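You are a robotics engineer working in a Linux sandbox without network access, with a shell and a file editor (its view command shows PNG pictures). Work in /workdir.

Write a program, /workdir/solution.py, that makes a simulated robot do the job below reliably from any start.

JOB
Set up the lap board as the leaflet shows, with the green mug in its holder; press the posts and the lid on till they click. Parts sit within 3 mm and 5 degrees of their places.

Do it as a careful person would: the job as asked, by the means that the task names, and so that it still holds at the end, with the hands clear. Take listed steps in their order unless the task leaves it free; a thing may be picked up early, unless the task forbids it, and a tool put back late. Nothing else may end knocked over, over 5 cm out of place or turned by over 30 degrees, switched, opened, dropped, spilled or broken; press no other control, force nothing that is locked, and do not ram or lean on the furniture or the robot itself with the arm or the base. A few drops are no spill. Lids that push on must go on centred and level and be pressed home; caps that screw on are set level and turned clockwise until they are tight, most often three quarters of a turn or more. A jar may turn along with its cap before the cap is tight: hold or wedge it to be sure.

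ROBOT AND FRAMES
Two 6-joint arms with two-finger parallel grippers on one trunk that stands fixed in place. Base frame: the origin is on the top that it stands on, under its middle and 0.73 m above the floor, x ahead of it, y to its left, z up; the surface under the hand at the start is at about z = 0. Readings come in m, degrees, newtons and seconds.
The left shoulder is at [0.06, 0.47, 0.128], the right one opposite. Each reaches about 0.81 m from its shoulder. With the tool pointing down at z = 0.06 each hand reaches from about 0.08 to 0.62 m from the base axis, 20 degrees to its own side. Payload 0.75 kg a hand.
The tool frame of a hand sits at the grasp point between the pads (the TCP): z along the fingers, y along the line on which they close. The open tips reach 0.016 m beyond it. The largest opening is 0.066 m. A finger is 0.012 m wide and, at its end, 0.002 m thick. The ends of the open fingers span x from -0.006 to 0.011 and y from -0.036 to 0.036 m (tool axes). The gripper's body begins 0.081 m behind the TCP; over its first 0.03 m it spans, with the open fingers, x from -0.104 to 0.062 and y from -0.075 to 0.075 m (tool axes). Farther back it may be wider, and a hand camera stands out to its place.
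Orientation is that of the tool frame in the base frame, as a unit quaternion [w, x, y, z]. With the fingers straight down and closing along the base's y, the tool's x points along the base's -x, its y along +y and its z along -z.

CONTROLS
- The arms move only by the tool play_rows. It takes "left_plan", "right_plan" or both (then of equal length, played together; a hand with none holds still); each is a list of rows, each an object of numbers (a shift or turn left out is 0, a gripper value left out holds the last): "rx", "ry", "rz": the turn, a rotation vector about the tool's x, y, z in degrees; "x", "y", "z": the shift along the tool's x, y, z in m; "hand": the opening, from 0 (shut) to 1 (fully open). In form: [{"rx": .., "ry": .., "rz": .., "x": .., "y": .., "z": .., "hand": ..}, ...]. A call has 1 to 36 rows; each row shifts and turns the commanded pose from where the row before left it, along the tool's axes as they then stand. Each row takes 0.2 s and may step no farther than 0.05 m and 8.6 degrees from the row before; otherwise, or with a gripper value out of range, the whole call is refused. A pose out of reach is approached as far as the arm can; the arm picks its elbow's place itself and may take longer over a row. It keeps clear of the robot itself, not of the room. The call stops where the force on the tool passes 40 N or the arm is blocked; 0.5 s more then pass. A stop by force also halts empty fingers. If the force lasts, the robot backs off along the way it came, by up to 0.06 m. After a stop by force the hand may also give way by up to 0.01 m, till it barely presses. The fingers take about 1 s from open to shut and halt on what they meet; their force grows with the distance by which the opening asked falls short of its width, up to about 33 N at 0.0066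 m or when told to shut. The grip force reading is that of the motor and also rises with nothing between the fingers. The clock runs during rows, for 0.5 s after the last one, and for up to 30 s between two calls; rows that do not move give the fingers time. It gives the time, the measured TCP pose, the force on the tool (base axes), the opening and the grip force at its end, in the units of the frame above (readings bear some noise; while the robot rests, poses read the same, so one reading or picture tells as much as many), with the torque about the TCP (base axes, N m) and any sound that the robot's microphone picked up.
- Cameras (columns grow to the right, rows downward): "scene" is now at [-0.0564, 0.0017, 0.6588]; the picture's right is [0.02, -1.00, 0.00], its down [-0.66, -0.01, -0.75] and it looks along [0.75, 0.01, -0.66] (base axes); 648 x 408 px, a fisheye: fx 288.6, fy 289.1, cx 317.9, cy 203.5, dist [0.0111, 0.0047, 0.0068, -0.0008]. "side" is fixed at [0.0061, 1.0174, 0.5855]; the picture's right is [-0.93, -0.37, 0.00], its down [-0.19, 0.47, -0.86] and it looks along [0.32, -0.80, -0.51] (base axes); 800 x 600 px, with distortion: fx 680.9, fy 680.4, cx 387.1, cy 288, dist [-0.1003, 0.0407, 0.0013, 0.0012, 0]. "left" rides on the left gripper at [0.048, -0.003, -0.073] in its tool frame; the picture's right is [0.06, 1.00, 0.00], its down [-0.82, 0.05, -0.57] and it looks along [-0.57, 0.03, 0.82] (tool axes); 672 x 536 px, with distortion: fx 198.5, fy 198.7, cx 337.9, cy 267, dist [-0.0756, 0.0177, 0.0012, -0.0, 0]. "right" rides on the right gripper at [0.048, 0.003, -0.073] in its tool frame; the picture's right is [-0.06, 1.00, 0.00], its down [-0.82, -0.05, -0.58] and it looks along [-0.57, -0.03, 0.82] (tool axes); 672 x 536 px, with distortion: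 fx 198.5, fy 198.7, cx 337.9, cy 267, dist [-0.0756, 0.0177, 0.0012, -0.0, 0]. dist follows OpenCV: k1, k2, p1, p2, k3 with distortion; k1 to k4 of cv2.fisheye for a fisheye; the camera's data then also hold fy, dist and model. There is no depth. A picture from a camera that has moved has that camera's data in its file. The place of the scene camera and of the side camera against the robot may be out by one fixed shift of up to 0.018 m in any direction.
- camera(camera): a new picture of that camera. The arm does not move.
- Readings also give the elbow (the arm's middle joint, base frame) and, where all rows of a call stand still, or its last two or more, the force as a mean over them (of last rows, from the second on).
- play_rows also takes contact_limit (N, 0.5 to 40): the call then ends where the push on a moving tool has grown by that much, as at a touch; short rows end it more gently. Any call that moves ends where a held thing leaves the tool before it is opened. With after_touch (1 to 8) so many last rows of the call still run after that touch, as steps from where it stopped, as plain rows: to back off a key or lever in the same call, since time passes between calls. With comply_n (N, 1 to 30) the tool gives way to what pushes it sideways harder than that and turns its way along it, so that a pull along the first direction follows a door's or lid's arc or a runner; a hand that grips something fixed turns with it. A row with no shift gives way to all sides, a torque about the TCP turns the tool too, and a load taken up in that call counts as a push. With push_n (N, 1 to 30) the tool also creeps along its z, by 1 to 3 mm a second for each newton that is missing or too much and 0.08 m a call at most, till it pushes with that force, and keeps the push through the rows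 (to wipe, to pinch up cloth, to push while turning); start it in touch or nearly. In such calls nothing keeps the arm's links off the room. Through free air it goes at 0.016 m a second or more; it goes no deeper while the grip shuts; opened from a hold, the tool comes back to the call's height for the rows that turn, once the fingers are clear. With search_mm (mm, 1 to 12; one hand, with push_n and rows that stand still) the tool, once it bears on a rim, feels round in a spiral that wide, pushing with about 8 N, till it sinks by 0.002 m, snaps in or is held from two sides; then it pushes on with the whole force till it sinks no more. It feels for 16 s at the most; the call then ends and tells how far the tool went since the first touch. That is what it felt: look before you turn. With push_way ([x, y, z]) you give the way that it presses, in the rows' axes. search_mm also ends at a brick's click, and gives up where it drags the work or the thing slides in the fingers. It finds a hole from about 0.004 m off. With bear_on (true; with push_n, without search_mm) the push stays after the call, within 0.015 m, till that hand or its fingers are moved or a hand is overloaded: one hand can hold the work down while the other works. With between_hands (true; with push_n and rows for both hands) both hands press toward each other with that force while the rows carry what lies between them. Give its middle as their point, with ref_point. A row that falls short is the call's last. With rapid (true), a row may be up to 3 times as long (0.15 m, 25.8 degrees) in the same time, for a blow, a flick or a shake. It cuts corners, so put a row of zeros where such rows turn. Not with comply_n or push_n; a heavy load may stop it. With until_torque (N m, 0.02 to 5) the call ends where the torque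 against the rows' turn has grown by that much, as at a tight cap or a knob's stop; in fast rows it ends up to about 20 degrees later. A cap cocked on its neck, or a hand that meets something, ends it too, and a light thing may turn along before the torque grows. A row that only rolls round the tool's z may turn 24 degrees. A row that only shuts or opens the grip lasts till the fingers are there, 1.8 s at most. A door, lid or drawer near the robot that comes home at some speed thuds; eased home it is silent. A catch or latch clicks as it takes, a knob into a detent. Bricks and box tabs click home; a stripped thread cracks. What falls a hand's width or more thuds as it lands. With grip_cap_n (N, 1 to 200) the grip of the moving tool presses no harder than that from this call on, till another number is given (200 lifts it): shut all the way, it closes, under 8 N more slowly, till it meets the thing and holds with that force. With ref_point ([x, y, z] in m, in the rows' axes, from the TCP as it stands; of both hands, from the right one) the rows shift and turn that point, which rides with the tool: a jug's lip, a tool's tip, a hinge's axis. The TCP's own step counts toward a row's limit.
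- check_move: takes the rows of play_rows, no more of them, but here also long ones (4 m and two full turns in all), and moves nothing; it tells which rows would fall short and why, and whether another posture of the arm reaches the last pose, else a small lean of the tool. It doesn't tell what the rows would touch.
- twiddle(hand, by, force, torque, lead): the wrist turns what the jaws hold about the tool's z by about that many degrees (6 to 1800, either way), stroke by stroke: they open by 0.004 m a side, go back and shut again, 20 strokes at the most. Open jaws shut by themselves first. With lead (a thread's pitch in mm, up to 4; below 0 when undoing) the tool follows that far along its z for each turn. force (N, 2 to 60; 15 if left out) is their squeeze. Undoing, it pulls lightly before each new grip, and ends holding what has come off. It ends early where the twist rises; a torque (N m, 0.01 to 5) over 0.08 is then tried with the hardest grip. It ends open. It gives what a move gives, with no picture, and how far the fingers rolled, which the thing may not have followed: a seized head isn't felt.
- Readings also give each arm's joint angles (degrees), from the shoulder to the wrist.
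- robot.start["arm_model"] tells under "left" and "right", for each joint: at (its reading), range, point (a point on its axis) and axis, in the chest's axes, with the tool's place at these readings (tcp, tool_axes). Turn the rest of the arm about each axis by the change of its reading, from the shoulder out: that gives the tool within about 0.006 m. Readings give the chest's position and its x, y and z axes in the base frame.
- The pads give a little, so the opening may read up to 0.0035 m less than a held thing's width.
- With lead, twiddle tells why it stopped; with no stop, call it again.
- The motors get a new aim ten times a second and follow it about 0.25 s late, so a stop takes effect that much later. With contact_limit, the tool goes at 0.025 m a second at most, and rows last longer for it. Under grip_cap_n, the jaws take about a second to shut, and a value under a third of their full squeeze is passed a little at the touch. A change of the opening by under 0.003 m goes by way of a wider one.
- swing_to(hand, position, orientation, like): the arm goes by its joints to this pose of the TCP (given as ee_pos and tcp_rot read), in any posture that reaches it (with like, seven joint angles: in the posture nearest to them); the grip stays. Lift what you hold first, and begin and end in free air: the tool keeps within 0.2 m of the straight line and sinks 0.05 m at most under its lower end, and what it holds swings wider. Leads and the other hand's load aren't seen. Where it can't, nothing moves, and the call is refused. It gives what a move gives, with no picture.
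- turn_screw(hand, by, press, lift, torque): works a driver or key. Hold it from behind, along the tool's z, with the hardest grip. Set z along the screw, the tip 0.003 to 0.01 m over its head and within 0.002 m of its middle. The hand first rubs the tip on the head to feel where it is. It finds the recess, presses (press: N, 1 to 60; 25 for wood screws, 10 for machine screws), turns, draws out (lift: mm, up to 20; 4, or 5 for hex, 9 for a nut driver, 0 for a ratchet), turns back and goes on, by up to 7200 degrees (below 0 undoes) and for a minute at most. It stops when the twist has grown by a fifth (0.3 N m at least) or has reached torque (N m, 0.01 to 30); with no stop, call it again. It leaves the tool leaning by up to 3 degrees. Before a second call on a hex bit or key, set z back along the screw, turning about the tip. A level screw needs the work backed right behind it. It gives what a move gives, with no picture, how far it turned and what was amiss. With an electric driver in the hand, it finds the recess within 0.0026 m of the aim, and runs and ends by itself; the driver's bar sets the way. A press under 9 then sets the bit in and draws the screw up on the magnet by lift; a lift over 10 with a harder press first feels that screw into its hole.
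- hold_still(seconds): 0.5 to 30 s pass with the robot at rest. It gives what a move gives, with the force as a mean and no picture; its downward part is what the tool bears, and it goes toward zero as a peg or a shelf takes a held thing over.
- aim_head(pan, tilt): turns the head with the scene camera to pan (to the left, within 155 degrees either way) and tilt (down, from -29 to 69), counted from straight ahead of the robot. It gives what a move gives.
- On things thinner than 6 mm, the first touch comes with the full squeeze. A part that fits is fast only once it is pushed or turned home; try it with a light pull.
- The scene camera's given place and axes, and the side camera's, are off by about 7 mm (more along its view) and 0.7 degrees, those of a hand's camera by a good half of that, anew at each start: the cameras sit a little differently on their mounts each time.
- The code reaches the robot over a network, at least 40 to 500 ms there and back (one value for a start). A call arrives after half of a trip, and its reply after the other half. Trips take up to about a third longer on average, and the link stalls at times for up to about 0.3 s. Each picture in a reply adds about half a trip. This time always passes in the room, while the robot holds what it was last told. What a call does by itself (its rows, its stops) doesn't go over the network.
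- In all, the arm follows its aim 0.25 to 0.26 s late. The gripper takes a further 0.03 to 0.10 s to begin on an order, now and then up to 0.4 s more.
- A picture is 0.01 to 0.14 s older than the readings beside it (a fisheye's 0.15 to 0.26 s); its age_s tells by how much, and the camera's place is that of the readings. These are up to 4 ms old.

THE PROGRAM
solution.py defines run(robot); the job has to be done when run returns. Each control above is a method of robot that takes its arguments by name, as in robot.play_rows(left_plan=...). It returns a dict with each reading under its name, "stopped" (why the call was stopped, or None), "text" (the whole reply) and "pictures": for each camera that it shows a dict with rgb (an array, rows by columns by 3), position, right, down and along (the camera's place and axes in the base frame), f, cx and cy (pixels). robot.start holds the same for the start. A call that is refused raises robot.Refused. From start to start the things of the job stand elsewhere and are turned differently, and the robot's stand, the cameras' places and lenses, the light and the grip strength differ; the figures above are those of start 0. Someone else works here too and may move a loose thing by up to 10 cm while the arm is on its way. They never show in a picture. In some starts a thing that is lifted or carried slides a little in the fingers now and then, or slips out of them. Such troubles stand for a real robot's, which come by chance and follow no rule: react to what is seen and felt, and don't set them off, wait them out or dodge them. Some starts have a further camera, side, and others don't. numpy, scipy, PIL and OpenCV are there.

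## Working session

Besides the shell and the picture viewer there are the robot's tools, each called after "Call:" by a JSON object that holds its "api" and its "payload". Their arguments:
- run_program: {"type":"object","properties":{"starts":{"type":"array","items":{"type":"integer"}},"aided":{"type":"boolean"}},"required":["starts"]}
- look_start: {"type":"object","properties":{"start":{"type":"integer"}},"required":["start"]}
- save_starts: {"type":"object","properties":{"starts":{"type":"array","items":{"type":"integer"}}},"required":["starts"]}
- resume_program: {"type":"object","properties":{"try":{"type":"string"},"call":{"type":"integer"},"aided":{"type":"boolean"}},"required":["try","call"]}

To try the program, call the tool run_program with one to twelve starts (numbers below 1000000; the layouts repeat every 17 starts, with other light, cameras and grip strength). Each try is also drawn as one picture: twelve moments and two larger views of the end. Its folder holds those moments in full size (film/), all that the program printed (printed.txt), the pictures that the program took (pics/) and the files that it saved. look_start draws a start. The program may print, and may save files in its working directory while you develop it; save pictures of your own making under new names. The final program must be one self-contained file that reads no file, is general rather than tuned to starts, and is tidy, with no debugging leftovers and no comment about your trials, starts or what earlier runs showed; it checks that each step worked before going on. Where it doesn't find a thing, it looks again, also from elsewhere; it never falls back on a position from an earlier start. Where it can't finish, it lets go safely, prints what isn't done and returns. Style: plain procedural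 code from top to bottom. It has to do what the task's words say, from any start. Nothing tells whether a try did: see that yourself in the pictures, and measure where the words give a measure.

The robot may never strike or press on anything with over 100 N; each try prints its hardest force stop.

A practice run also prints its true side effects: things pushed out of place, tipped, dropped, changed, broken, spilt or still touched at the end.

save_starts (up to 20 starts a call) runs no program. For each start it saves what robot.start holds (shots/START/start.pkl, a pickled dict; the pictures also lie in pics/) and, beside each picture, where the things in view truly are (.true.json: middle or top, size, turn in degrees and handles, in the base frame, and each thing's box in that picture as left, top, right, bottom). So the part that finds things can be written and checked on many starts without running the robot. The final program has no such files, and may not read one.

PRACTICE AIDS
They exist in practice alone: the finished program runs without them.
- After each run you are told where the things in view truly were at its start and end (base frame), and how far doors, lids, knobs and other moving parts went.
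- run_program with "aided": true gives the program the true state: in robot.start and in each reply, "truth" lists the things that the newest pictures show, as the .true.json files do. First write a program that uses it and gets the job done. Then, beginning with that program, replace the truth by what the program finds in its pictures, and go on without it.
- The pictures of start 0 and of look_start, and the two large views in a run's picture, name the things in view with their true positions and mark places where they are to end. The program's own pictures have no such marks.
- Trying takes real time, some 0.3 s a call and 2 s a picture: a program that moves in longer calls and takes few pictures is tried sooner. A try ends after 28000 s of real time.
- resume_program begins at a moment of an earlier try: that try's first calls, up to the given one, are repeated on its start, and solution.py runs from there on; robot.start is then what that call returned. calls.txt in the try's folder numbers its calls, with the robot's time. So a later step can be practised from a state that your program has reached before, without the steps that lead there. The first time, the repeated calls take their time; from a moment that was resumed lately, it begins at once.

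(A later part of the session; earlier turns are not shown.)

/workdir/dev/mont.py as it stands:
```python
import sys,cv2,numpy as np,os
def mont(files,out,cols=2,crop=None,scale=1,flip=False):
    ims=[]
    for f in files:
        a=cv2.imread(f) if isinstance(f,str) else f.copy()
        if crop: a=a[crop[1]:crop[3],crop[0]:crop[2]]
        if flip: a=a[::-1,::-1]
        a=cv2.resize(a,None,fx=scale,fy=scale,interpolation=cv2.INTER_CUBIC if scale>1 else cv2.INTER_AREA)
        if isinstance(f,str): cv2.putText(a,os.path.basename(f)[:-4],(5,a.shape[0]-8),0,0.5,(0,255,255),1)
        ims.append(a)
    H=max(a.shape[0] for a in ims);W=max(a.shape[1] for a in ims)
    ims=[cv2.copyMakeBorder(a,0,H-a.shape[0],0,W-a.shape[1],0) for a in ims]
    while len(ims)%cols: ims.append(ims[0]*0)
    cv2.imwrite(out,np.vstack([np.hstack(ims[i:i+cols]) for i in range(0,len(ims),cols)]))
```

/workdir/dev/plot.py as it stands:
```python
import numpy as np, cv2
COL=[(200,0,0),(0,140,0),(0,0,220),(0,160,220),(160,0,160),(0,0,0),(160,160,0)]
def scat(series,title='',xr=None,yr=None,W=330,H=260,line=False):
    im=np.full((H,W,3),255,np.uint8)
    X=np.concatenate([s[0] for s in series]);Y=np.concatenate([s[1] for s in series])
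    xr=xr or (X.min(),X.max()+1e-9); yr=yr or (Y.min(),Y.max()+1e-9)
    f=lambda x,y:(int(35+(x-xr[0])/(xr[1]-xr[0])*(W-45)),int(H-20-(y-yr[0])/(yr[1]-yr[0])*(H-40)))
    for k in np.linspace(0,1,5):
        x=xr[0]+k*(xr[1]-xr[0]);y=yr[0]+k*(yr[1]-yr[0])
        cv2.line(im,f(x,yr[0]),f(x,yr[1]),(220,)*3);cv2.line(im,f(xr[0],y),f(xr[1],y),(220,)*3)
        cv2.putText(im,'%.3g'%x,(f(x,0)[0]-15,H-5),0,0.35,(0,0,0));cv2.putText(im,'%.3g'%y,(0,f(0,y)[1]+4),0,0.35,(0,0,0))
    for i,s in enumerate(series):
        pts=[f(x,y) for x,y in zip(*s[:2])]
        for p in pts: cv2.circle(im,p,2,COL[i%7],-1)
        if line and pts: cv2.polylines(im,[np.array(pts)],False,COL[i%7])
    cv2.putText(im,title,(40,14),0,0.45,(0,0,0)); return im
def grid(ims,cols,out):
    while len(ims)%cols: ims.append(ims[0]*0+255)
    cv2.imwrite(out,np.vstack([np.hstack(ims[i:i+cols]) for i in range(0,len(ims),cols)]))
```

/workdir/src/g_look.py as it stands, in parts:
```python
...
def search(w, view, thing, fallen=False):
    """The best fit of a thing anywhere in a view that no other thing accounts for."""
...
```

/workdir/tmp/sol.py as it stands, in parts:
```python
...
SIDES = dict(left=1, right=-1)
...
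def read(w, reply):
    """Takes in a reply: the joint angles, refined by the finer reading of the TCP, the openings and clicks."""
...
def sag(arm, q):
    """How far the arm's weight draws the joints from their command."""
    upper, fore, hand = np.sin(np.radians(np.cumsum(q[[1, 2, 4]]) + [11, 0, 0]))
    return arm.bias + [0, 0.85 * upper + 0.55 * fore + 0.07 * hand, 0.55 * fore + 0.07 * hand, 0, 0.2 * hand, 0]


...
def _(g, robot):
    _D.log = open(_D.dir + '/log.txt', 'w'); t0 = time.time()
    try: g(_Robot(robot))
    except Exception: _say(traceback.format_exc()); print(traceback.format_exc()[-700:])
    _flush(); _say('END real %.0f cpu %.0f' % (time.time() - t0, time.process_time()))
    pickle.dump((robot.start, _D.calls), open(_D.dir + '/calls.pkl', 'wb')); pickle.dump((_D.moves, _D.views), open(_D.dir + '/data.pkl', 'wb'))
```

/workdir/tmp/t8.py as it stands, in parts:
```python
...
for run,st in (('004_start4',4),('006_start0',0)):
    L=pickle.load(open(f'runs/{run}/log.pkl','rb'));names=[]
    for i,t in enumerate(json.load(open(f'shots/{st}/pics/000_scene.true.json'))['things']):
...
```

View /workdir/runs/007_start9/film.png

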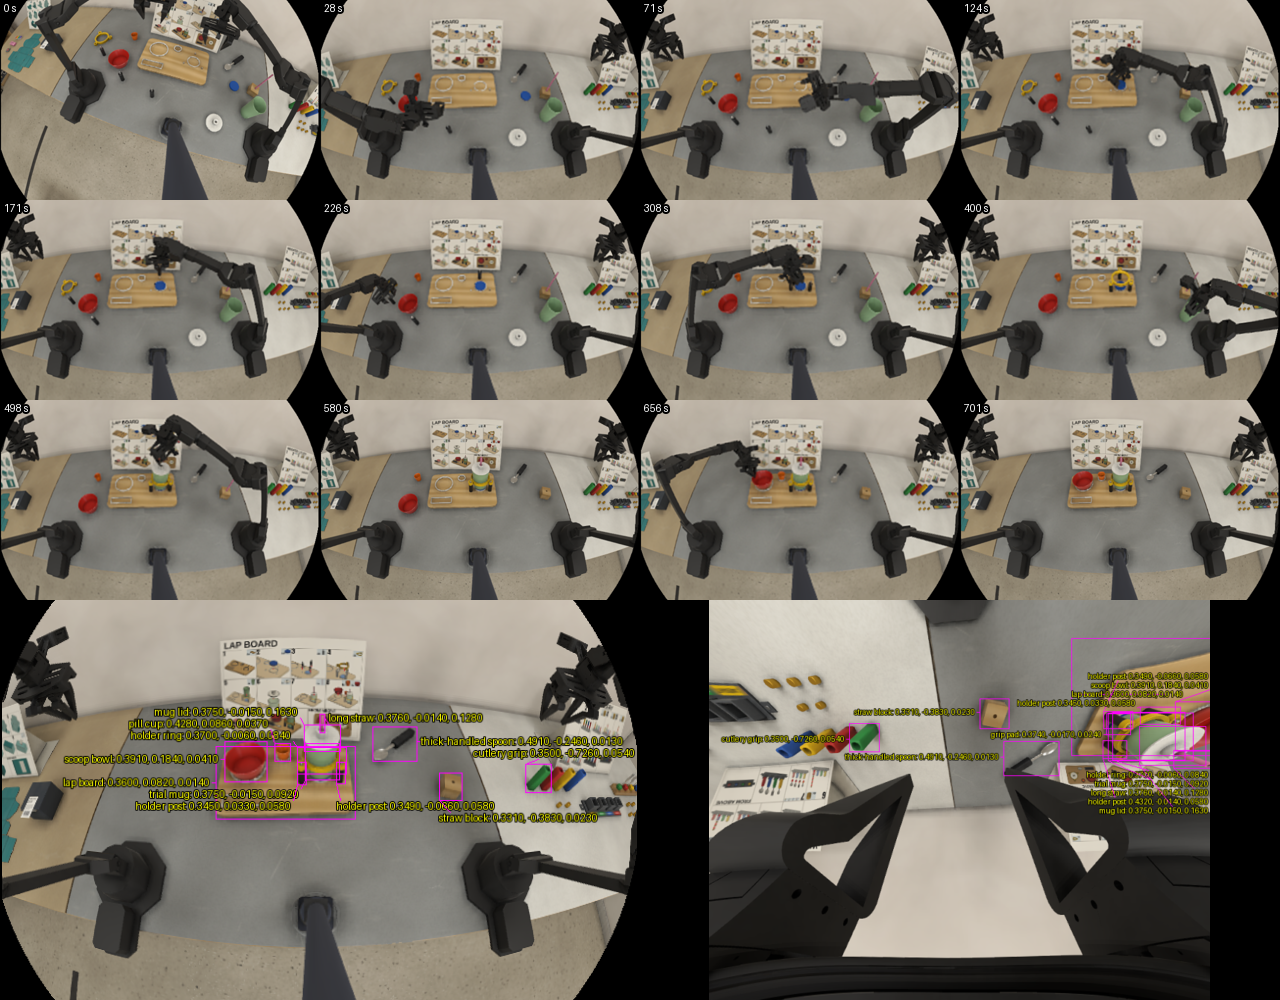

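```bash
cd /workdir && cat > dev/lg.py <<'E'
"""lg.py RUN FROM TO [regex to drop]: compact log"""
import sys,re
run=sys.argv[1]; a,b=map(int,sys.argv[2:4]); drop=sys.argv[4] if len(sys.argv)>4 else 'zzz'
scene=False
for l in open((run if '/' in run else f'runs/{run}')+'/log.txt'):
    m=re.match(r'\[(\d+) (\d+)\]',l)
    if not m or not a<=int(m[1])<=b: continue
    if 'LOOK' in l: scene='scene' in l; continue
    if re.search(drop,l) or (scene and ' fit ' in l and 'S' not in sys.argv): continue
    l=re.sub(r'\s+',' ',l[m.end():]); l=re.sub(r'\[ ','[',l); l=re.sub(r'(\d)\.(?=[ \]])',r'\1',l); l=re.sub(r' \]',']',l); l=re.sub(r'(?<![\d.])-0(?![\d.])','0',l); l=re.sub(r' z \[.*','',l); l=l.replace(' yaw 0.0','')
    l=re.sub(r'(move . \d+) at \[.*?\]',r'\1',l) if 'A' not in sys.argv else l
    print(m[1]+l.rstrip()[:230])
E
python dev/lg.py 007_start9 52 140 'move'; python dev/lg.py 007_start9 255 594 'move |settle|PARK|SURVEY|PLACE|SEAT'
```

```text
52 fingers (66,) -> 66.0 0.0
56 fingers (66,) -> 66.0 0.0
57 settle 0 miss [-0.6 0.4 -1.2] [-0.2 0 0.2] bias [-0.02 0.27 -0.27 -0.01 0.2 -0.12]
61 settle 2 miss [0.3 0.3 0] [0.1 -0.3 -0.1] bias [0.02 0.2 -0.17 -0.03 0.16 -0.13]
62 settle 0 miss [0.1 0.2 0.4] [0 -0.2 -0.1] bias [0.07 0.16 -0.16 -0.1 0.14 0.02]
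63 fingers (0, 200) -> 56.2 32.7
66 PLACE right board
72 settle 3 miss [0.8 0.7 1.2] [0.2 -0.2 0] bias [-0.01 0.14 0.09 -0.05 0.11 -0.11]
84 settle 10 miss [0.8 0.4 -1.4] [0.1 -0.3 0.1] bias [0 0.12 -0.11 -0.01 0.06 -0.24]
84 SEAT right
86 press [0 0 -3] 3 miss [-0.9 -1.6 -0.4] [-0.3 0.3 0] F [-2.8 -3.6 -0.9] open 56.0 clicks 0
87 press [0 0 0] 1 miss [0 0.2 0.6] [0 0 0] F [1.6 1.2 0.7] open 56.0 clicks 0
90 fingers (70,) -> 65.9 0.1
93 PARK right
94 SURVEY
96 PICK right post
97 fingers (66,) -> 65.9 0.0
101 fingers (44,) -> 43.8 0.0
103 settle 1 miss [0.1 0.2 -1.2] [0.1 0.1 0.2] bias [-0.04 0.16 0.02 0.05 -0.14 -0.12]
106 settle 1 miss [0.3 0.3 -0.4] [0.3 -0.2 -0.1] bias [-0.04 0.14 0.02 0 -0.18 -0.07]
108 settle 1 miss [0.1 -0.3 0.5] [-0.1 -0.1 -0.1] bias [0 0.05 -0.04 -0.17 0.04 0.08]
109 fingers (0, 200) -> 18.4 33.4
112 PLACE right board
116 settle 1 miss [0 0.3 0] [0.2 0.2 0.1] bias [-0.13 0.5 -0.45 0.16 0.19 -0.09]
127 settle 9 miss [0.2 0.2 -1.2] [0.1 0 -0.1] bias [-0.14 0.33 -0.3 0.14 0.07 -0.3]
127 SEAT right
129 press [0 0 -5] 3 miss [0.2 -0.6 1.6] [0.1 0 -0.3] F [-0.2 -0.3 0.9] open 18.5 clicks 0
130 TEXT play_rows None heard: snap
130 press [0 0 -10] 2 miss [0.4 0 -0.1] [0.2 0 -0.3] F [2 1 5.2] open 18.5 clicks 0
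131 press [0 0 -15] 2 miss [0.4 0 -0.2] [0.2 0 -0.3] F [3.5 3.8 14.1] open 18.5 clicks 0
132 press [0 0 -20] 2 miss [0.5 0 -0.3] [0.2 0 -0.3] F [4.2 3.8 19.2] open 18.5 clicks 0
133 press [0 0 -25] 2 miss [0.5 0 -0.3] [0.2 0 -0.3] F [4 5.3 23.5] open 18.5 clicks 0
134 press [0 0 -30] 2 miss [0 -0.2 -2] [0.1 0.1 -0.2] F [0.8 -1.1 24.5] open 19.2 clicks 0
135 press [0 0 -3] 4 miss [-0.2 -0.1 -0.2] [0 0.1 -0.1] F [0.3 1 1.9] open 18.6 clicks 0
136 press [0 0 0] 1 miss [0.1 0 0.1] [0 0 0] F [3.5 4.3 -1] open 18.6 clicks 0
139 fingers (32,) -> 32.8 0.0
257 PICK left ring
258 fingers (66,) -> 65.6 0.0
261 fit ring share 0.94 n 178 moved [-2.1 -5.8 0 0.1 0.1 -1.3] ERR [0.6 0.6 0] yaw -0.1 tilt 0.1/0
262 fingers (30,) -> 29.7 0.0
265 fit ring share 0.96 n 185 moved [-0.2 0.1 0.2 0.2 0.2 0] ERR [0.4 0.8 0.3] yaw -0.2 tilt 0.2/0
268 fingers (0, 200) -> 7.9 32.5
271 fit ring share 1.00 n 181 moved [0.2 0.5 0 -0.2 0.3 0] ERR [1.1 -0.2 -0.1] yaw -0.0 tilt 0.4/0
274 fit ring share 0.96 n 165 moved [0 0 -0.1 -0.3 -0.2 -0.1] ERR [1.1 0.3 1.2] yaw -0.6 tilt 0.3/0
274 fit board share 0.96 n 184 moved [0.6 -0.1 -0.3 0.1 0.1 0.2] ERR [0.9 -0.3 1] yaw -0.0 tilt 0.2/0
277 fit ring share 0.95 n 170 moved [0 0 0 -0.1 -0.1 0] ERR [0.9 0.2 1] yaw 0.1 tilt 0.2/0
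277 fit board share 0.98 n 190 moved [-0.3 0.4 -0.2 0.1 0.1 -0.1] ERR [0.8 0 0.9] yaw -0.1 tilt 0.1/0
288 press [0 0 -3] 3 miss [0.6 -0.3 2.4] [-0.2 -0.3 0] F [-3.1 2.9 1.5] open 7.9 clicks 0
289 press [0 0 0] 1 miss [0.2 -0.2 0.3] [-0.1 0.1 0] F [0.3 -1.1 1.3] open 7.9 clicks 0
291 fit ring share 0.94 n 171 moved [0 0 0 0.1 0.5 0.1] ERR [1.2 -0.1 1.5] yaw -0.2 tilt 0.3/0
292 fingers (21,) -> 21.5 0.0
295 fit board share 0.96 n 189 moved [0.1 -0.2 -0.3 0.1 0.2 0.1] ERR [0.6 -0.1 1] yaw -0.1 tilt 0.3/0
295 fit ring share 1.00 n 172 moved [0.2 -0.4 2.1 0.1 0.2 -0.1] ERR [1 -0.1 1.1] yaw -0.2 tilt 0.3/0
298 PICK right mug
299 fingers (66,) -> 65.4 0.1
302 fit mug share 0.92 n 168 moved [0.5 0.7 1 0.1 0.1 -1.6] ERR [-2.4 -0.1 0.5] tilt 0.1/0
303 fingers (24,) -> 24.0 0.0
314 fit mug share 0.94 n 146 moved [0.6 -0.1 0.8 0.1 0.1 0.5] ERR [-1.8 -0.2 0.3] tilt 0.1/0
319 fingers (0, 200) -> 2.1 33.2
322 fit mug share 0.88 n 107 moved [0 1.2 -1.6 0 0.1 0.4] ERR [-1.6 0 1.3] tilt 0.3/1
325 fit mug share 0.90 n 103 moved [0.3 -0.3 0.3 -0.4 0.2 -0.7] ERR [0.2 -1.6 0.3] tilt 0.1/1
325 fit board share 0.97 n 85 moved [-1 -1.1 -1.2 0.1 0 -0.1] ERR [0 -1.3 -0.1] yaw -0.2 tilt 0.1/0
336 fit mug share 0.90 n 103 moved [-0.6 0.2 0 0.1 -0.1 1] ERR [-0.6 -1 -0.3] tilt 0.2/1
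336 fit board share 1.00 n 86 moved [0 0.2 -1.2 0.1 0 -0.1] ERR [0 -1.1 0] yaw -0.2 tilt 0.1/0
351 press [0 0 -3] 3 miss [-0.3 -0.3 0.4] [-0.1 0 0.1] F [0.4 1 5] open 2.1 clicks 0
352 press [0 0 0] 1 miss [-0.6 -0.4 0] [-0.1 0 0] F [-0.9 -2.1 1.2] open 2.1 clicks 0
354 fit mug share 0.85 n 63 moved [0.1 0 0 0.5 -0.8 -0.2] ERR [-0.3 -0.9 0.6] tilt 0.9/1
355 fingers (15,) -> 15.5 0.0
358 fit board share 1.00 n 137 moved [0.2 0.4 -2 0 0 0] ERR [0.3 -0.8 -1] yaw -0.2 tilt 0.0/0
358 fit mug share 0.93 n 81 moved [1.6 0.9 0.2 0.8 -0.3 0.1] ERR [-0.3 -0.1 -0.4] tilt 0.8/0
361 PICK right lid
362 fingers (66,) -> 65.9 0.1
365 fit lid share 1.00 n 117 moved [0.9 2.5 0.9 -0.1 -0.1 1.4] ERR [-1.6 1 0.4] tilt 0.1/0
366 fingers (46,) -> 45.6 0.1
373 fit lid share 1.00 n 100 moved [-0.1 -0.2 0.9 -0.1 -0.1 -0.8] ERR [-1.7 0.9 0.4] tilt 0.1/0
376 fingers (0, 200) -> 24.2 32.7
379 fit lid share 0.81 n 81 moved [-0.8 0 -2.4 -0.1 0.5 0] ERR [-0.9 -0.1 0.9] tilt 0.3/0
382 fit lid share 0.86 n 56 moved [0.7 -0.1 1.2 -0.1 0.3 0.1] ERR [-0.5 -1 1.4] tilt 0.1/0
382 fit mug share 0.96 n 27 moved [0.1 0.2 0 0 0 2.7] ERR [-0.5 -1.1 -0.5] tilt 0.0/0
387 fit lid share 0.87 n 58 moved [0 -0.1 0.1 -0.3 0.1 0.1] ERR [-0.5 -1.3 0.5] tilt 0.7/0
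387 fit mug share 0.94 n 31 moved [0 0 -0.1 0 0 -1.1] ERR [-0.5 -1.1 -0.6] tilt 0.0/0
399 press [0 0 -5] 3 miss [-0.6 -0.2 2] [0.3 -0.1 0] F [-1.3 -2.6 5.1] open 23.9 clicks 0
400 press [0 0 -10] 2 miss [-0.6 -0.2 1.8] [0.3 -0.1 0] F [0.9 0.6 9.5] open 23.9 clicks 0
401 TEXT play_rows None heard: snap
401 press [0 0 -15] 2 miss [-0.9 -0.1 0.6] [0.1 0.1 0] F [-1.2 -1.6 14.1] open 23.9 clicks 0
402 press [0 0 -20] 2 miss [-1.2 -0.8 0.3] [0.1 0.1 0] F [-0.6 -2 20.6] open 23.9 clicks 0
403 press [0 0 -25] 2 miss [-1 -0.7 0.1] [0.1 0.1 0] F [0.7 0 25.1] open 23.9 clicks 0
404 press [0 0 -30] 2 miss [-1.7 -1.8 -0.1] [-0.2 0.3 0] F [-2.6 -3.8 26.6] open 23.9 clicks 0
405 press [0 0 -3] 4 miss [-0.1 -0.2 0.5] [0 -0.1 0] F [0.9 0.4 5.6] open 23.9 clicks 0
406 press [0 0 0] 1 miss [0.1 0.2 0.1] [0.2 -0.1 0] F [2 4 5.7] open 23.9 clicks 0
408 fit lid share 0.88 n 66 moved [-0.3 -0.2 -0.5 -0.8 0 0.1] ERR [0 -1.9 0.7] tilt 0.8/0
409 fingers (36,) -> 35.7 0.0
412 fit mug share 0.00 n 0 moved [0 0 0 0 0 0] ERR [0.5 -0.1 -0.5] tilt 0.0/0
412 search mug () share 0.00 0.0s
412 fit lid share 1.00 n 69 moved [-0.3 -1.3 1.2 -0.1 0 -0.2] ERR [-0.4 -1.1 0.7] tilt 0.1/0
415 PICK right straw
416 fingers (66,) -> 65.9 0.0
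419 fit straw share 0.00 n 0 moved [0 0 0 0 0 0] ERR [13.3 -17.6 0] tilt 0.0/0
419 search straw () share 0.98 [330 -384 5 0 0 3] n 103 ERR [-2.6 -2 0] tilt 0.0/0
422 fit straw share 0.98 n 125 moved [2 0.6 0.7 0.1 0.1 0.6] ERR [-0.5 -1.5 0.7] tilt 0.1/0
423 fingers (34,) -> 34.0 0.1
429 fit straw share 1.00 n 170 moved [-1.6 -0.7 0.6 0 0 0.6] ERR [-2.2 -2.1 0.6] tilt 0.0/0
441 fingers (0, 200) -> 6.4 33.0
444 fit straw share 0.95 n 135 moved [-1.4 -1.7 -1.6 -0.4 -0.9 0.3] ERR [-1.8 -1.2 0.5] tilt 1.1/1
447 fit straw share 0.96 n 135 moved [-0.2 -0.2 0.3 -0.1 0.1 0.1] ERR [-0.1 -1 0.7] tilt 0.3/0
447 fit lid share 1.00 n 46 moved [-0.4 -0.5 0.6 0 0 -0.1] ERR [0.1 -0.6 0.1] tilt 0.0/0
459 fit straw share 0.97 n 136 moved [-0.3 -0.1 0.4 -0.1 0.8 0.1] ERR [-0.9 -1.6 0.3] tilt 1.5/1
459 fit lid share 1.00 n 54 moved [-0.3 0.1 1 0 0 0.5] ERR [-0.2 -0.5 0.5] tilt 0.0/0
478 press [0 0 -1] 3 miss [0.8 1.6 1.5] [0.4 0 -0.2] F [0.9 3.1 1.1] open 6.4 clicks 0
479 press [0 0 0] 1 miss [-1.2 -1.3 -0.5] [-0.3 0.1 0.1] F [-0.8 0 -0.6] open 6.4 clicks 0
481 fit straw share 0.92 n 36 moved [0.1 0 -0.1 -0.2 0 0.2] ERR [-1 -0.8 0.8] tilt 0.6/1
482 fingers (20,) -> 20.2 0.0
485 fit lid share 0.98 n 53 moved [0.2 0.1 1.4 0 0 -1.2] ERR [0 -1.5 0.9] tilt 0.1/0
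485 fit straw share 0.95 n 71 moved [-0.1 0.4 0.4 0.1 -0.1 0] ERR [-1.4 -2.3 0.4] tilt 0.1/1
488 PICK left cup
489 fingers (66,) -> 66.1 0.0
492 fit cup share 0.95 n 121 moved [-1.8 -3 0.2 -0.2 -0.1 -1.1] ERR [0.8 0.2 0] tilt 0.2/0
493 fingers (60,) -> 60.1 0.0
500 fit cup share 0.95 n 149 moved [-0.4 -0.1 0.7 -0.1 -0.4 -1.6] ERR [0.4 0.1 0.5] tilt 0.4/0
504 fingers (0, 200) -> 35.7 33.0
507 fit cup share 0.97 n 160 moved [-0.4 0.1 -0.5 0 -0.8 0] ERR [0.9 -0.1 -0.1] tilt 0.8/0
510 fit cup share 0.96 n 152 moved [0 0.1 -0.2 -0.1 0.1 0] ERR [0.9 0.1 0.7] tilt 0.6/1
510 fit board share 0.97 n 187 moved [-0.2 0.4 -0.3 0.1 0.1 -0.1] ERR [0.1 -0.3 0.9] yaw -0.3 tilt 0.2/0
513 fit cup share 0.92 n 141 moved [-0.1 0 0.1 0 -0.6 0] ERR [1.1 -0.5 1.4] tilt 0.5/0
513 fit board share 0.88 n 162 moved [-0.1 -0.1 0.1 0 0.1 -0.1] ERR [0 -0.3 1.2] yaw -0.3 tilt 0.1/0
516 press [0 0 -3] 3 miss [-0.7 -0.2 1.5] [-0.1 -0.1 0] F [1.3 -1.6 3.4] open 35.7 clicks 0
517 press [0 0 0] 1 miss [0 0.1 0] [0 0 0] F [1 -1.2 0.5] open 35.7 clicks 0
519 fit cup share 0.92 n 111 moved [0 0 0.1 0.4 -0.1 0] ERR [1.2 -0.3 1.2] tilt 0.5/1
520 fingers (51,) -> 50.9 0.0
523 fit board share 0.95 n 196 moved [0 0.2 -0.3 0 0.2 0] ERR [0 -0.1 0.9] yaw -0.3 tilt 0.2/0
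523 fit cup share 0.92 n 96 moved [-0.2 1.1 0.2 1.4 0 -0.2] ERR [1.3 0.2 -0.1] tilt 1.4/0
526 PICK left bowl
527 fingers (66,) -> 65.4 0.0
530 fit bowl share 0.00 n 0 moved [0 0 0 0 0 0] ERR [61.3 42.8 -0.5] tilt 0.0/0
530 search bowl () share 0.95 [194 317 0 0 0 0] n 124 ERR [-0.3 -0.6 -0.5] tilt 0.0/0
533 fit bowl share 1.00 n 179 moved [1.2 0.7 0 -0.1 0.2 -1.1] ERR [1 0.1 -0.5] tilt 0.2/0
534 fingers (24,) -> 24.5 0.1
537 fit bowl share 1.00 n 155 moved [0.4 -0.2 0.4 -0.3 0.1 0] ERR [1.3 0 -0.1] tilt 0.3/0
542 fingers (0, 200) -> 3.2 32.6
545 fit bowl share 0.87 n 103 moved [0.2 0 -0.4 -1.4 -0.7 -0.6] ERR [1.3 0.2 0.8] tilt 1.6/2
548 fit bowl share 0.65 n 82 moved [0.4 0 0.2 0.2 -0.8 -0.5] ERR [1.1 -0.5 -0.2] tilt 0.6/1
548 fit board share 0.97 n 135 moved [-0.4 0.2 -0.2 -0.2 -0.2 0.2] ERR [0 0 0.9] yaw -0.1 tilt 0.3/0
551 fit bowl share 0.70 n 86 moved [0.4 0 -0.2 -0.2 0.1 -0.4] ERR [1.6 -0.4 0.9] tilt 0.3/1
551 fit board share 0.97 n 123 moved [0.1 0.1 -0.2 -0.3 -0.2 0.1] ERR [0.3 0 1.2] yaw -0.0 tilt 0.3/0
561 press [0 0 -3] 3 miss [1.1 0.1 0.6] [-0.1 -0.2 -0.1] F [1.1 -0.5 2] open 3.1 clicks 0
562 press [0 0 0] 1 miss [-0.1 0.4 0] [0.2 0 -0.1] F [-0.6 -0.8 -0.4] open 3.1 clicks 0
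564 fit bowl share 0.92 n 97 moved [0.2 0.1 0.1 0.4 0.3 0] ERR [0.5 -0.2 0.4] tilt 0.3/1
565 fingers (15,) -> 15.0 0.1
568 fit board share 0.96 n 129 moved [0.1 0 -0.2 -0.2 -0.3 -0.1] ERR [0.2 0.1 0.9] yaw -0.1 tilt 0.4/0
568 fit bowl share 0.98 n 124 moved [0.8 -0.3 -0.2 -0.5 -0.1 -0.7] ERR [1.3 -0.1 -0.7] tilt 0.5/0
571 PICK right spoon
572 fingers (66,) -> 65.9 0.0
575 fit spoon share 0.81 n 103 moved [-0.7 -1.3 -0.2 0 0 -0.1] ERR [-0.4 -2 -1.2] yaw -0.7 tilt 0.0/0
576 fingers (46,) -> 45.9 0.1
580 fit spoon share 0.82 n 107 moved [0.2 -0.1 -0.2 0 0 0.1] ERR [-0.2 -2.2 -1.3] yaw -0.5 tilt 0.0/0
586 fingers (0, 200) -> 25.0 33.0
589 fit spoon share 0.51 n 66 moved [-0.7 -0.4 0.2 -0.1 0.2 -0.3] ERR [0.2 -2.5 -0.7] yaw -0.3 tilt 1.0/1
589 TROUBLE pick the spoon is not in the fingers as it should be
590 fingers (66,) -> 66.2 0.0
594 END real 934 cpu 41
```

```bash
cd /workdir && cat > dev/vm.py <<'E'
"""vm.py RUN cols scale crop(x0,y0,x1,y1 | -) n n n ..."""
import sys; sys.path.insert(0,'/workdir/dev')
from mont import mont
d=lambda r:(r if '/' in r else 'runs/'+r)
fs=[('%s/v%03d.jpg'%(d(n.split(':')[0]),int(n.split(':')[1])) if ':' in n else '%s/v%03d.jpg'%(d(sys.argv[1]),int(n))) for n in sys.argv[5:]]
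mont(fs,'/workdir/tmp/a.png',int(sys.argv[2]),crop=None if sys.argv[4]=='-' else list(map(int,sys.argv[4].split(','))),scale=float(sys.argv[3]))
E
python dev/vm.py 007_start9 3 0.8 300,50,1050,750 575 589 548 118 138 142 387 459 485; python - <<'E'
import pickle
s,c=pickle.load(open('/workdir/runs/007_start4/calls.pkl','rb'))
print(c[-1][1]['right_plan'][:2], len(c[-1][1]['right_plan']))
E
```

```text
[{'x': 0.02335923285368537, 'y': -0.02033662091282968, 'z': 0.003514355276314433, 'rx': -1.6672731293550926, 'ry': 5.045290393116209, 'rz': 8.574767165187078}, {'x': 0.020543068859373733, 'y': -0.01650952543410257, 'z': 0.0036477882238971234, 'rx': -1.601670629541043, 'ry': 4.63010691893767, 'rz': 7.203415528329752}] 28
```

View /workdir/tmp/a.png

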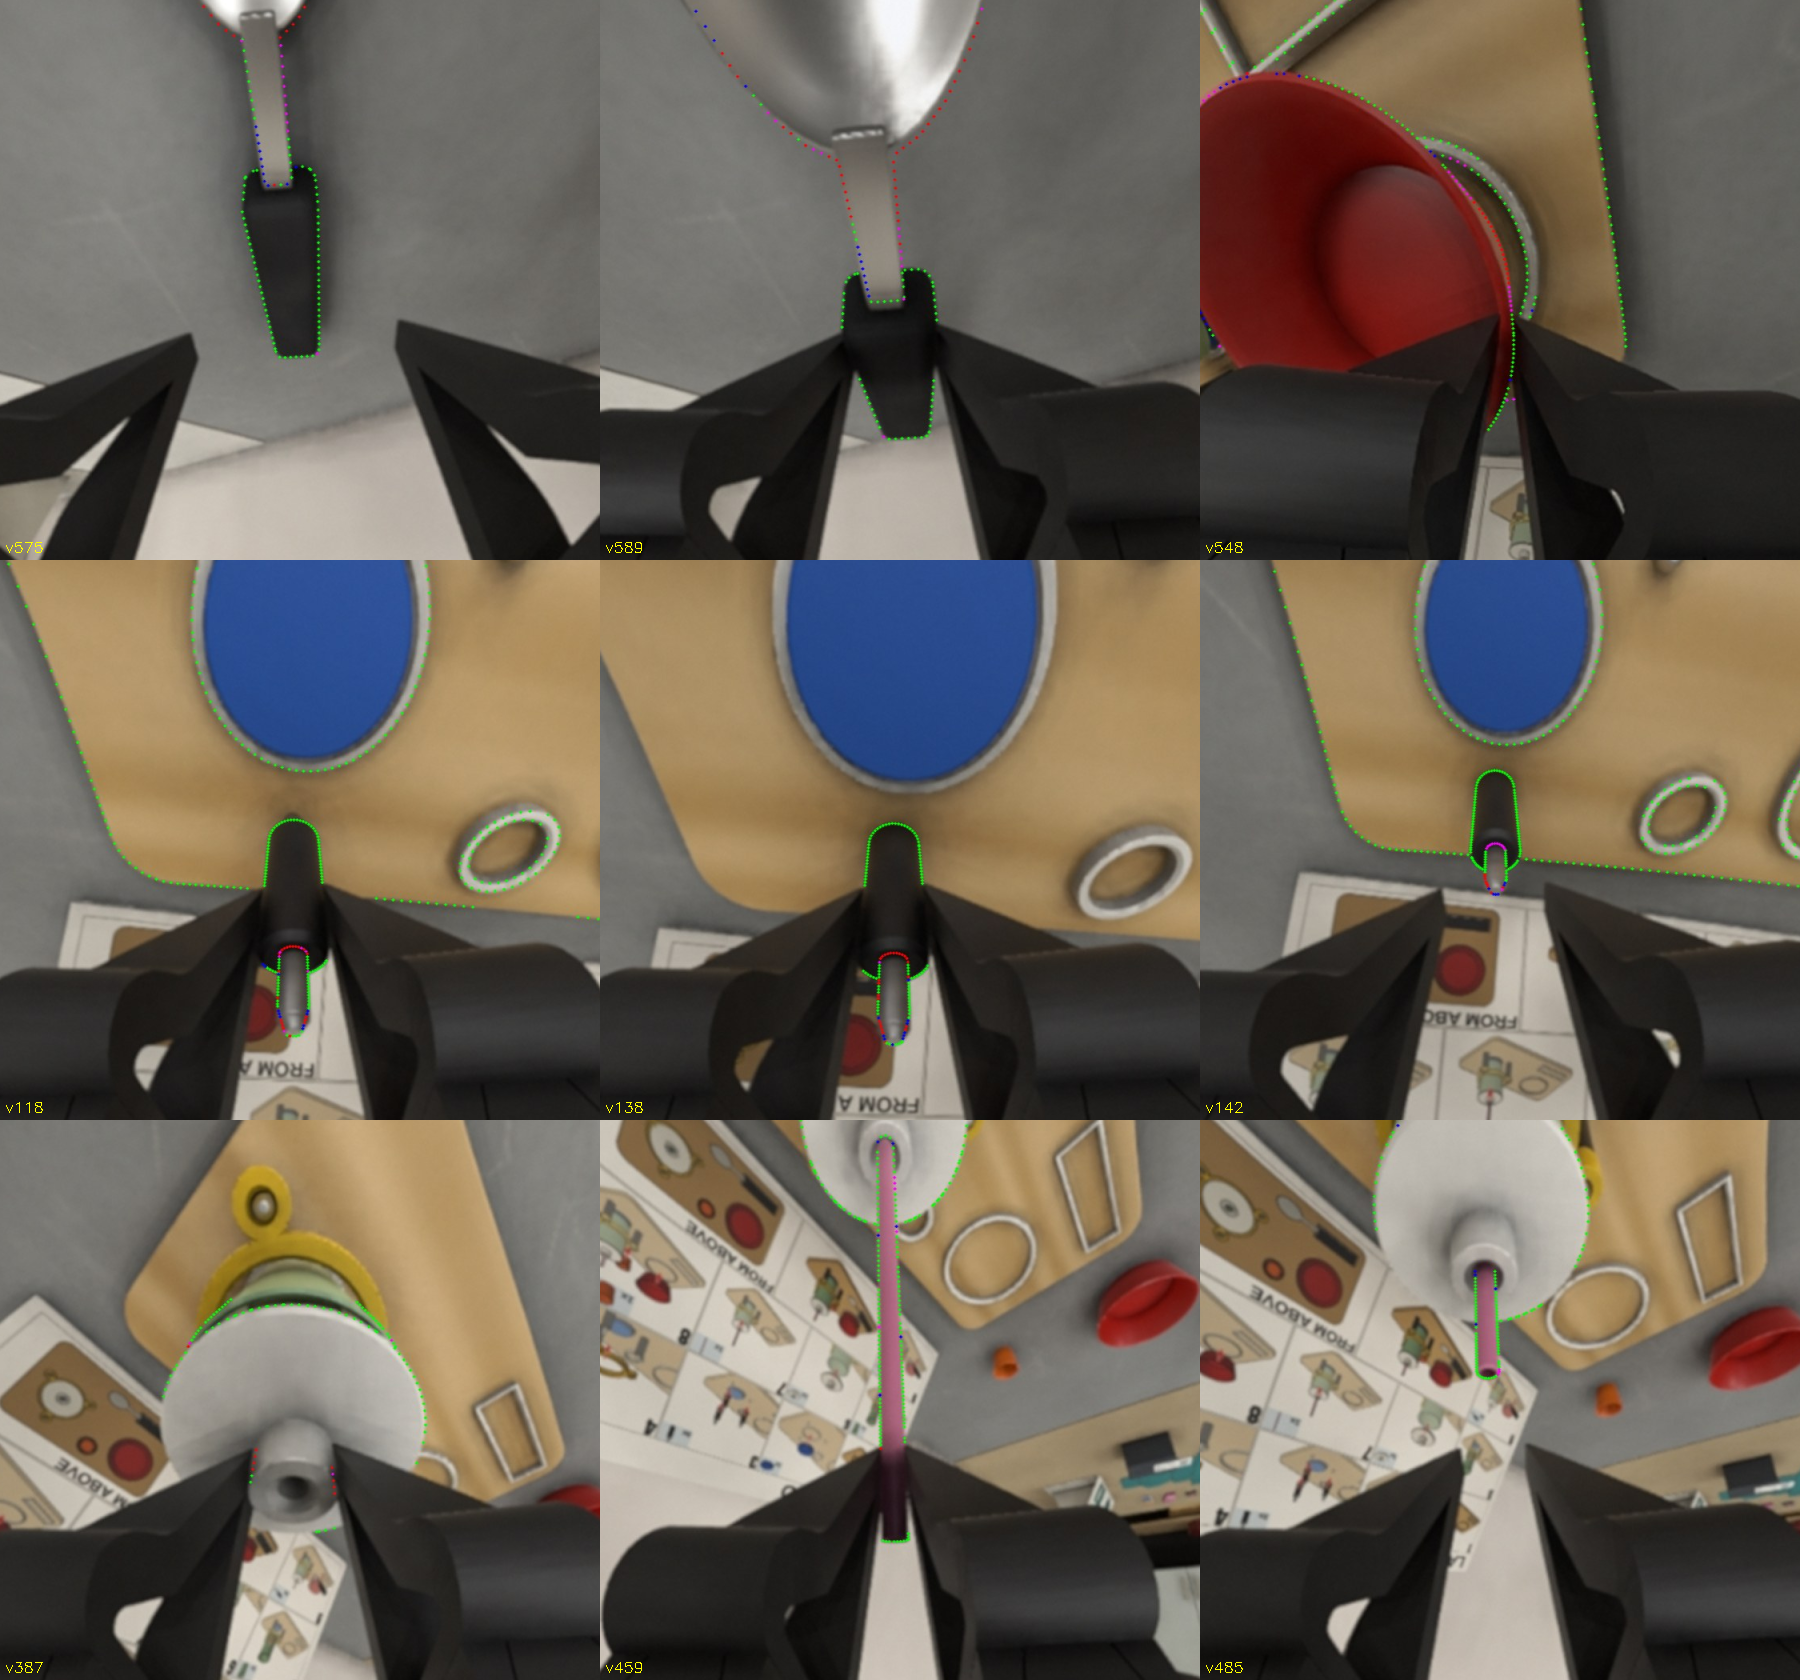

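```bash
cd /workdir && python dev/lg.py 007_start9 66 85 'fit' ; python dev/lg.py 007_start9 429 441 'fit' A; cat > tmp/m1.py <<'E'
import sys,pickle; sys.path.insert(0,'dev')
exec(open('tmp/sol.py').read())
from plot import *
ims=[]
for run in sys.argv[1:]:
  M,V=pickle.load(open(f'runs/{run}/data.pkl','rb'))
  for h in SIDES:
    A=[m for m in M if m[1]==h and m[0]>50 and (not m[7] or m[7][0])]
    arm=Record(name=h,bias=np.zeros(6))
    for j in range(6):
        S=[]
        for long in (0,1):
            B=[m for m in A if (len(m[3])>1)==long]
            S.append(([np.clip(m[4][j]-np.vstack([m[2],m[3]])[-2][j],-1.45,1.45) for m in B],[m[5][j]+sag(arm,m[4])[j]-m[4][j] for m in B]))
        ims.append(scat(S,f'{h} j{j} lead vs moved',(-1.5,1.5),(-1.5,1.5)))
grid(ims,6,'tmp/a.png')
E
python tmp/m1.py 007_start9
```

```text
66 PLACE right board
67 move r 15 miss [0.3 0.8 -0.7] [0.05 0.15 -0.14 -0.09 -0.12 0.04] F [0.5 1.3 1.2] open 56.2
70 move r 1 miss [0.1 -0.2 -2.7] [-0.1 0.17 0.21 0.22 -0.29 -0.04] F [3.5 6 -0.9] open 56.2
71 move r 1 miss [-0.8 -2.4 -1.9] [-0.02 -0.03 0.43 -0.15 0.15 -0.02] F [0.6 1.3 -2.3] open 56.2
72 move r 1 miss [0.8 0.7 1.2] [0 -0.03 -0.19 -0.08 -0.04 -0.02] F [-2 -2.7 -0.3] open 56.2
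72 settle 3 miss [0.8 0.7 1.2] [0.2 -0.2 0] bias [-0.01 0.14 0.09 -0.05 0.11 -0.11]
75 move r 1 miss [-0.3 0.5 -2.5] [0.04 0.06 0.38 0.04 -0.55 -0.03] F [3.4 4.7 0.3] open 56.2
76 move r 1 miss [-1.1 -1.3 1] [0 -0.01 -0.16 0.06 0.66 -0.03] F [0 -0.4 -1.1] open 56.2
77 move r 1 miss [0 0.4 1.2] [0 -0.01 -0.21 0.06 0.16 -0.03] F [-0.7 -0.1 -0.6] open 56.2
78 move r 1 miss [0.8 1.2 1.6] [-0.02 -0.02 -0.27 0.05 -0.05 -0.03] F [2 2.4 0.1] open 56.2
79 move r 1 miss [-0.6 -0.4 -1.6] [0.01 0 0.31 0.06 -0.18 -0.03] F [2.5 2.6 -0.1] open 56.2
80 move r 1 miss [-0.9 -1.7 -1.5] [0 -0.01 0.32 -0.04 0.14 -0.03] F [-1 -1.2 -1.8] open 56.0
81 move r 1 miss [1 1.2 2.2] [0 -0.03 -0.37 -0.04 0.05 -0.03] F [-2.3 -3.2 -1.8] open 56.0
82 move r 1 miss [0.5 1.2 1.9] [0 -0.01 -0.34 0.06 0.08 -0.03] F [-2.5 -1.9 -0.2] open 56.0
83 move r 1 miss [0.8 0.6 1.8] [-0.02 0 -0.35 -0.05 0.16 -0.03] F [1.4 -0.3 -0.3] open 56.0
84 move r 1 miss [0.8 0.3 -1.4] [0.01 -0.02 0.31 -0.14 -0.56 -0.03] F [1.7 2.9 0.1] open 56.0
84 settle 10 miss [0.8 0.4 -1.4] [0.1 -0.3 0.1] bias [0 0.12 -0.11 -0.01 0.06 -0.24]
84 SEAT right
85 move r 2 miss [-0.2 -0.6 -0.4] [0 -0.04 0.15 -0.04 -0.01 -0.02] F [-2.7 -4.4 2.9] open 56.0
429 settle 0 miss [0.9 0.3 0.9] [0.3 -0.2 -0.5] bias [-0.29 0.19 -0.2 0.09 0.13 -0.25]
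430 move r 3 at [331.6 -383.2 174.4] miss [0.8 1 -2.6] [0.15 0.58 0.05 0.08 -0.27 0] F [-0.1 -0.2 0.4] open 34.0
431 move r 1 at [329.4 -384.7 178.6] miss [-1.3 -0.6 1.6] [-0.43 -0.48 0.03 0.69 0.41 -0.9] F [1 1 -1.4] open 34.0
432 move r 1 at [331.1 -383.3 173] miss [0.3 0.9 -4] [0.42 0.74 0.04 -0.53 -0.1 0.7] F [-1.1 -1.7 0] open 34.0
433 move r 1 at [329.3 -383.2 180.2] miss [-1.5 1 3.2] [0.34 -0.76 0.03 -0.21 0.1 0.39] F [0.5 1.6 -1.1] open 34.0
434 move r 1 at [331.7 -384.6 174.8] miss [1 -0.4 -2.2] [-0.17 0.47 0.04 0.16 -0.17 -0.49] F [-0.1 -0.2 0.8] open 34.0
435 move r 1 at [329.8 -384.5 179.4] miss [-1 -0.3 2.4] [-0.18 -0.56 -0.01 0.26 0.23 0.21] F [1.3 1.2 -0.7] open 34.0
436 move r 1 at [332.5 -383.2 174.8] miss [1.7 1 -2.2] [0.53 0.62 0.02 -0.73 -0.6 0.41] F [0.2 -1.5 0.6] open 34.0
437 move r 1 at [330.2 -384.3 179.5] miss [-0.6 -0.2 2.5] [-0.25 -0.51 -0.01 0.48 0.12 -0.79] F [1.3 0.5 0.2] open 34.0
438 move r 1 at [331.8 -384.2 174.9] miss [1 -0.1 -2.1] [-0.08 0.52 -0.01 0.07 -0.16 0.4] F [0.3 -0.8 0.5] open 34.0
439 move r 1 at [329.2 -382.9 179.2] miss [-1.6 1.3 2.2] [0.55 -0.54 -0.03 -0.52 0.21 0.1] F [0.6 0.5 0.1] open 34.0
440 move r 1 at [333.1 -385.2 174.2] miss [2.3 -1 -2.8] [-0.46 0.78 0.02 0.47 -0.43 -0.59] F [-0.6 0.5 0] open 34.0
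440 settle 10 miss [2.3 -1 -2.8] [0 0.3 -0.2] bias [-0.08 0.62 -0.12 0.2 -0.21 -0.53]
441 fingers (0, 200) -> 6.4 33.0
```

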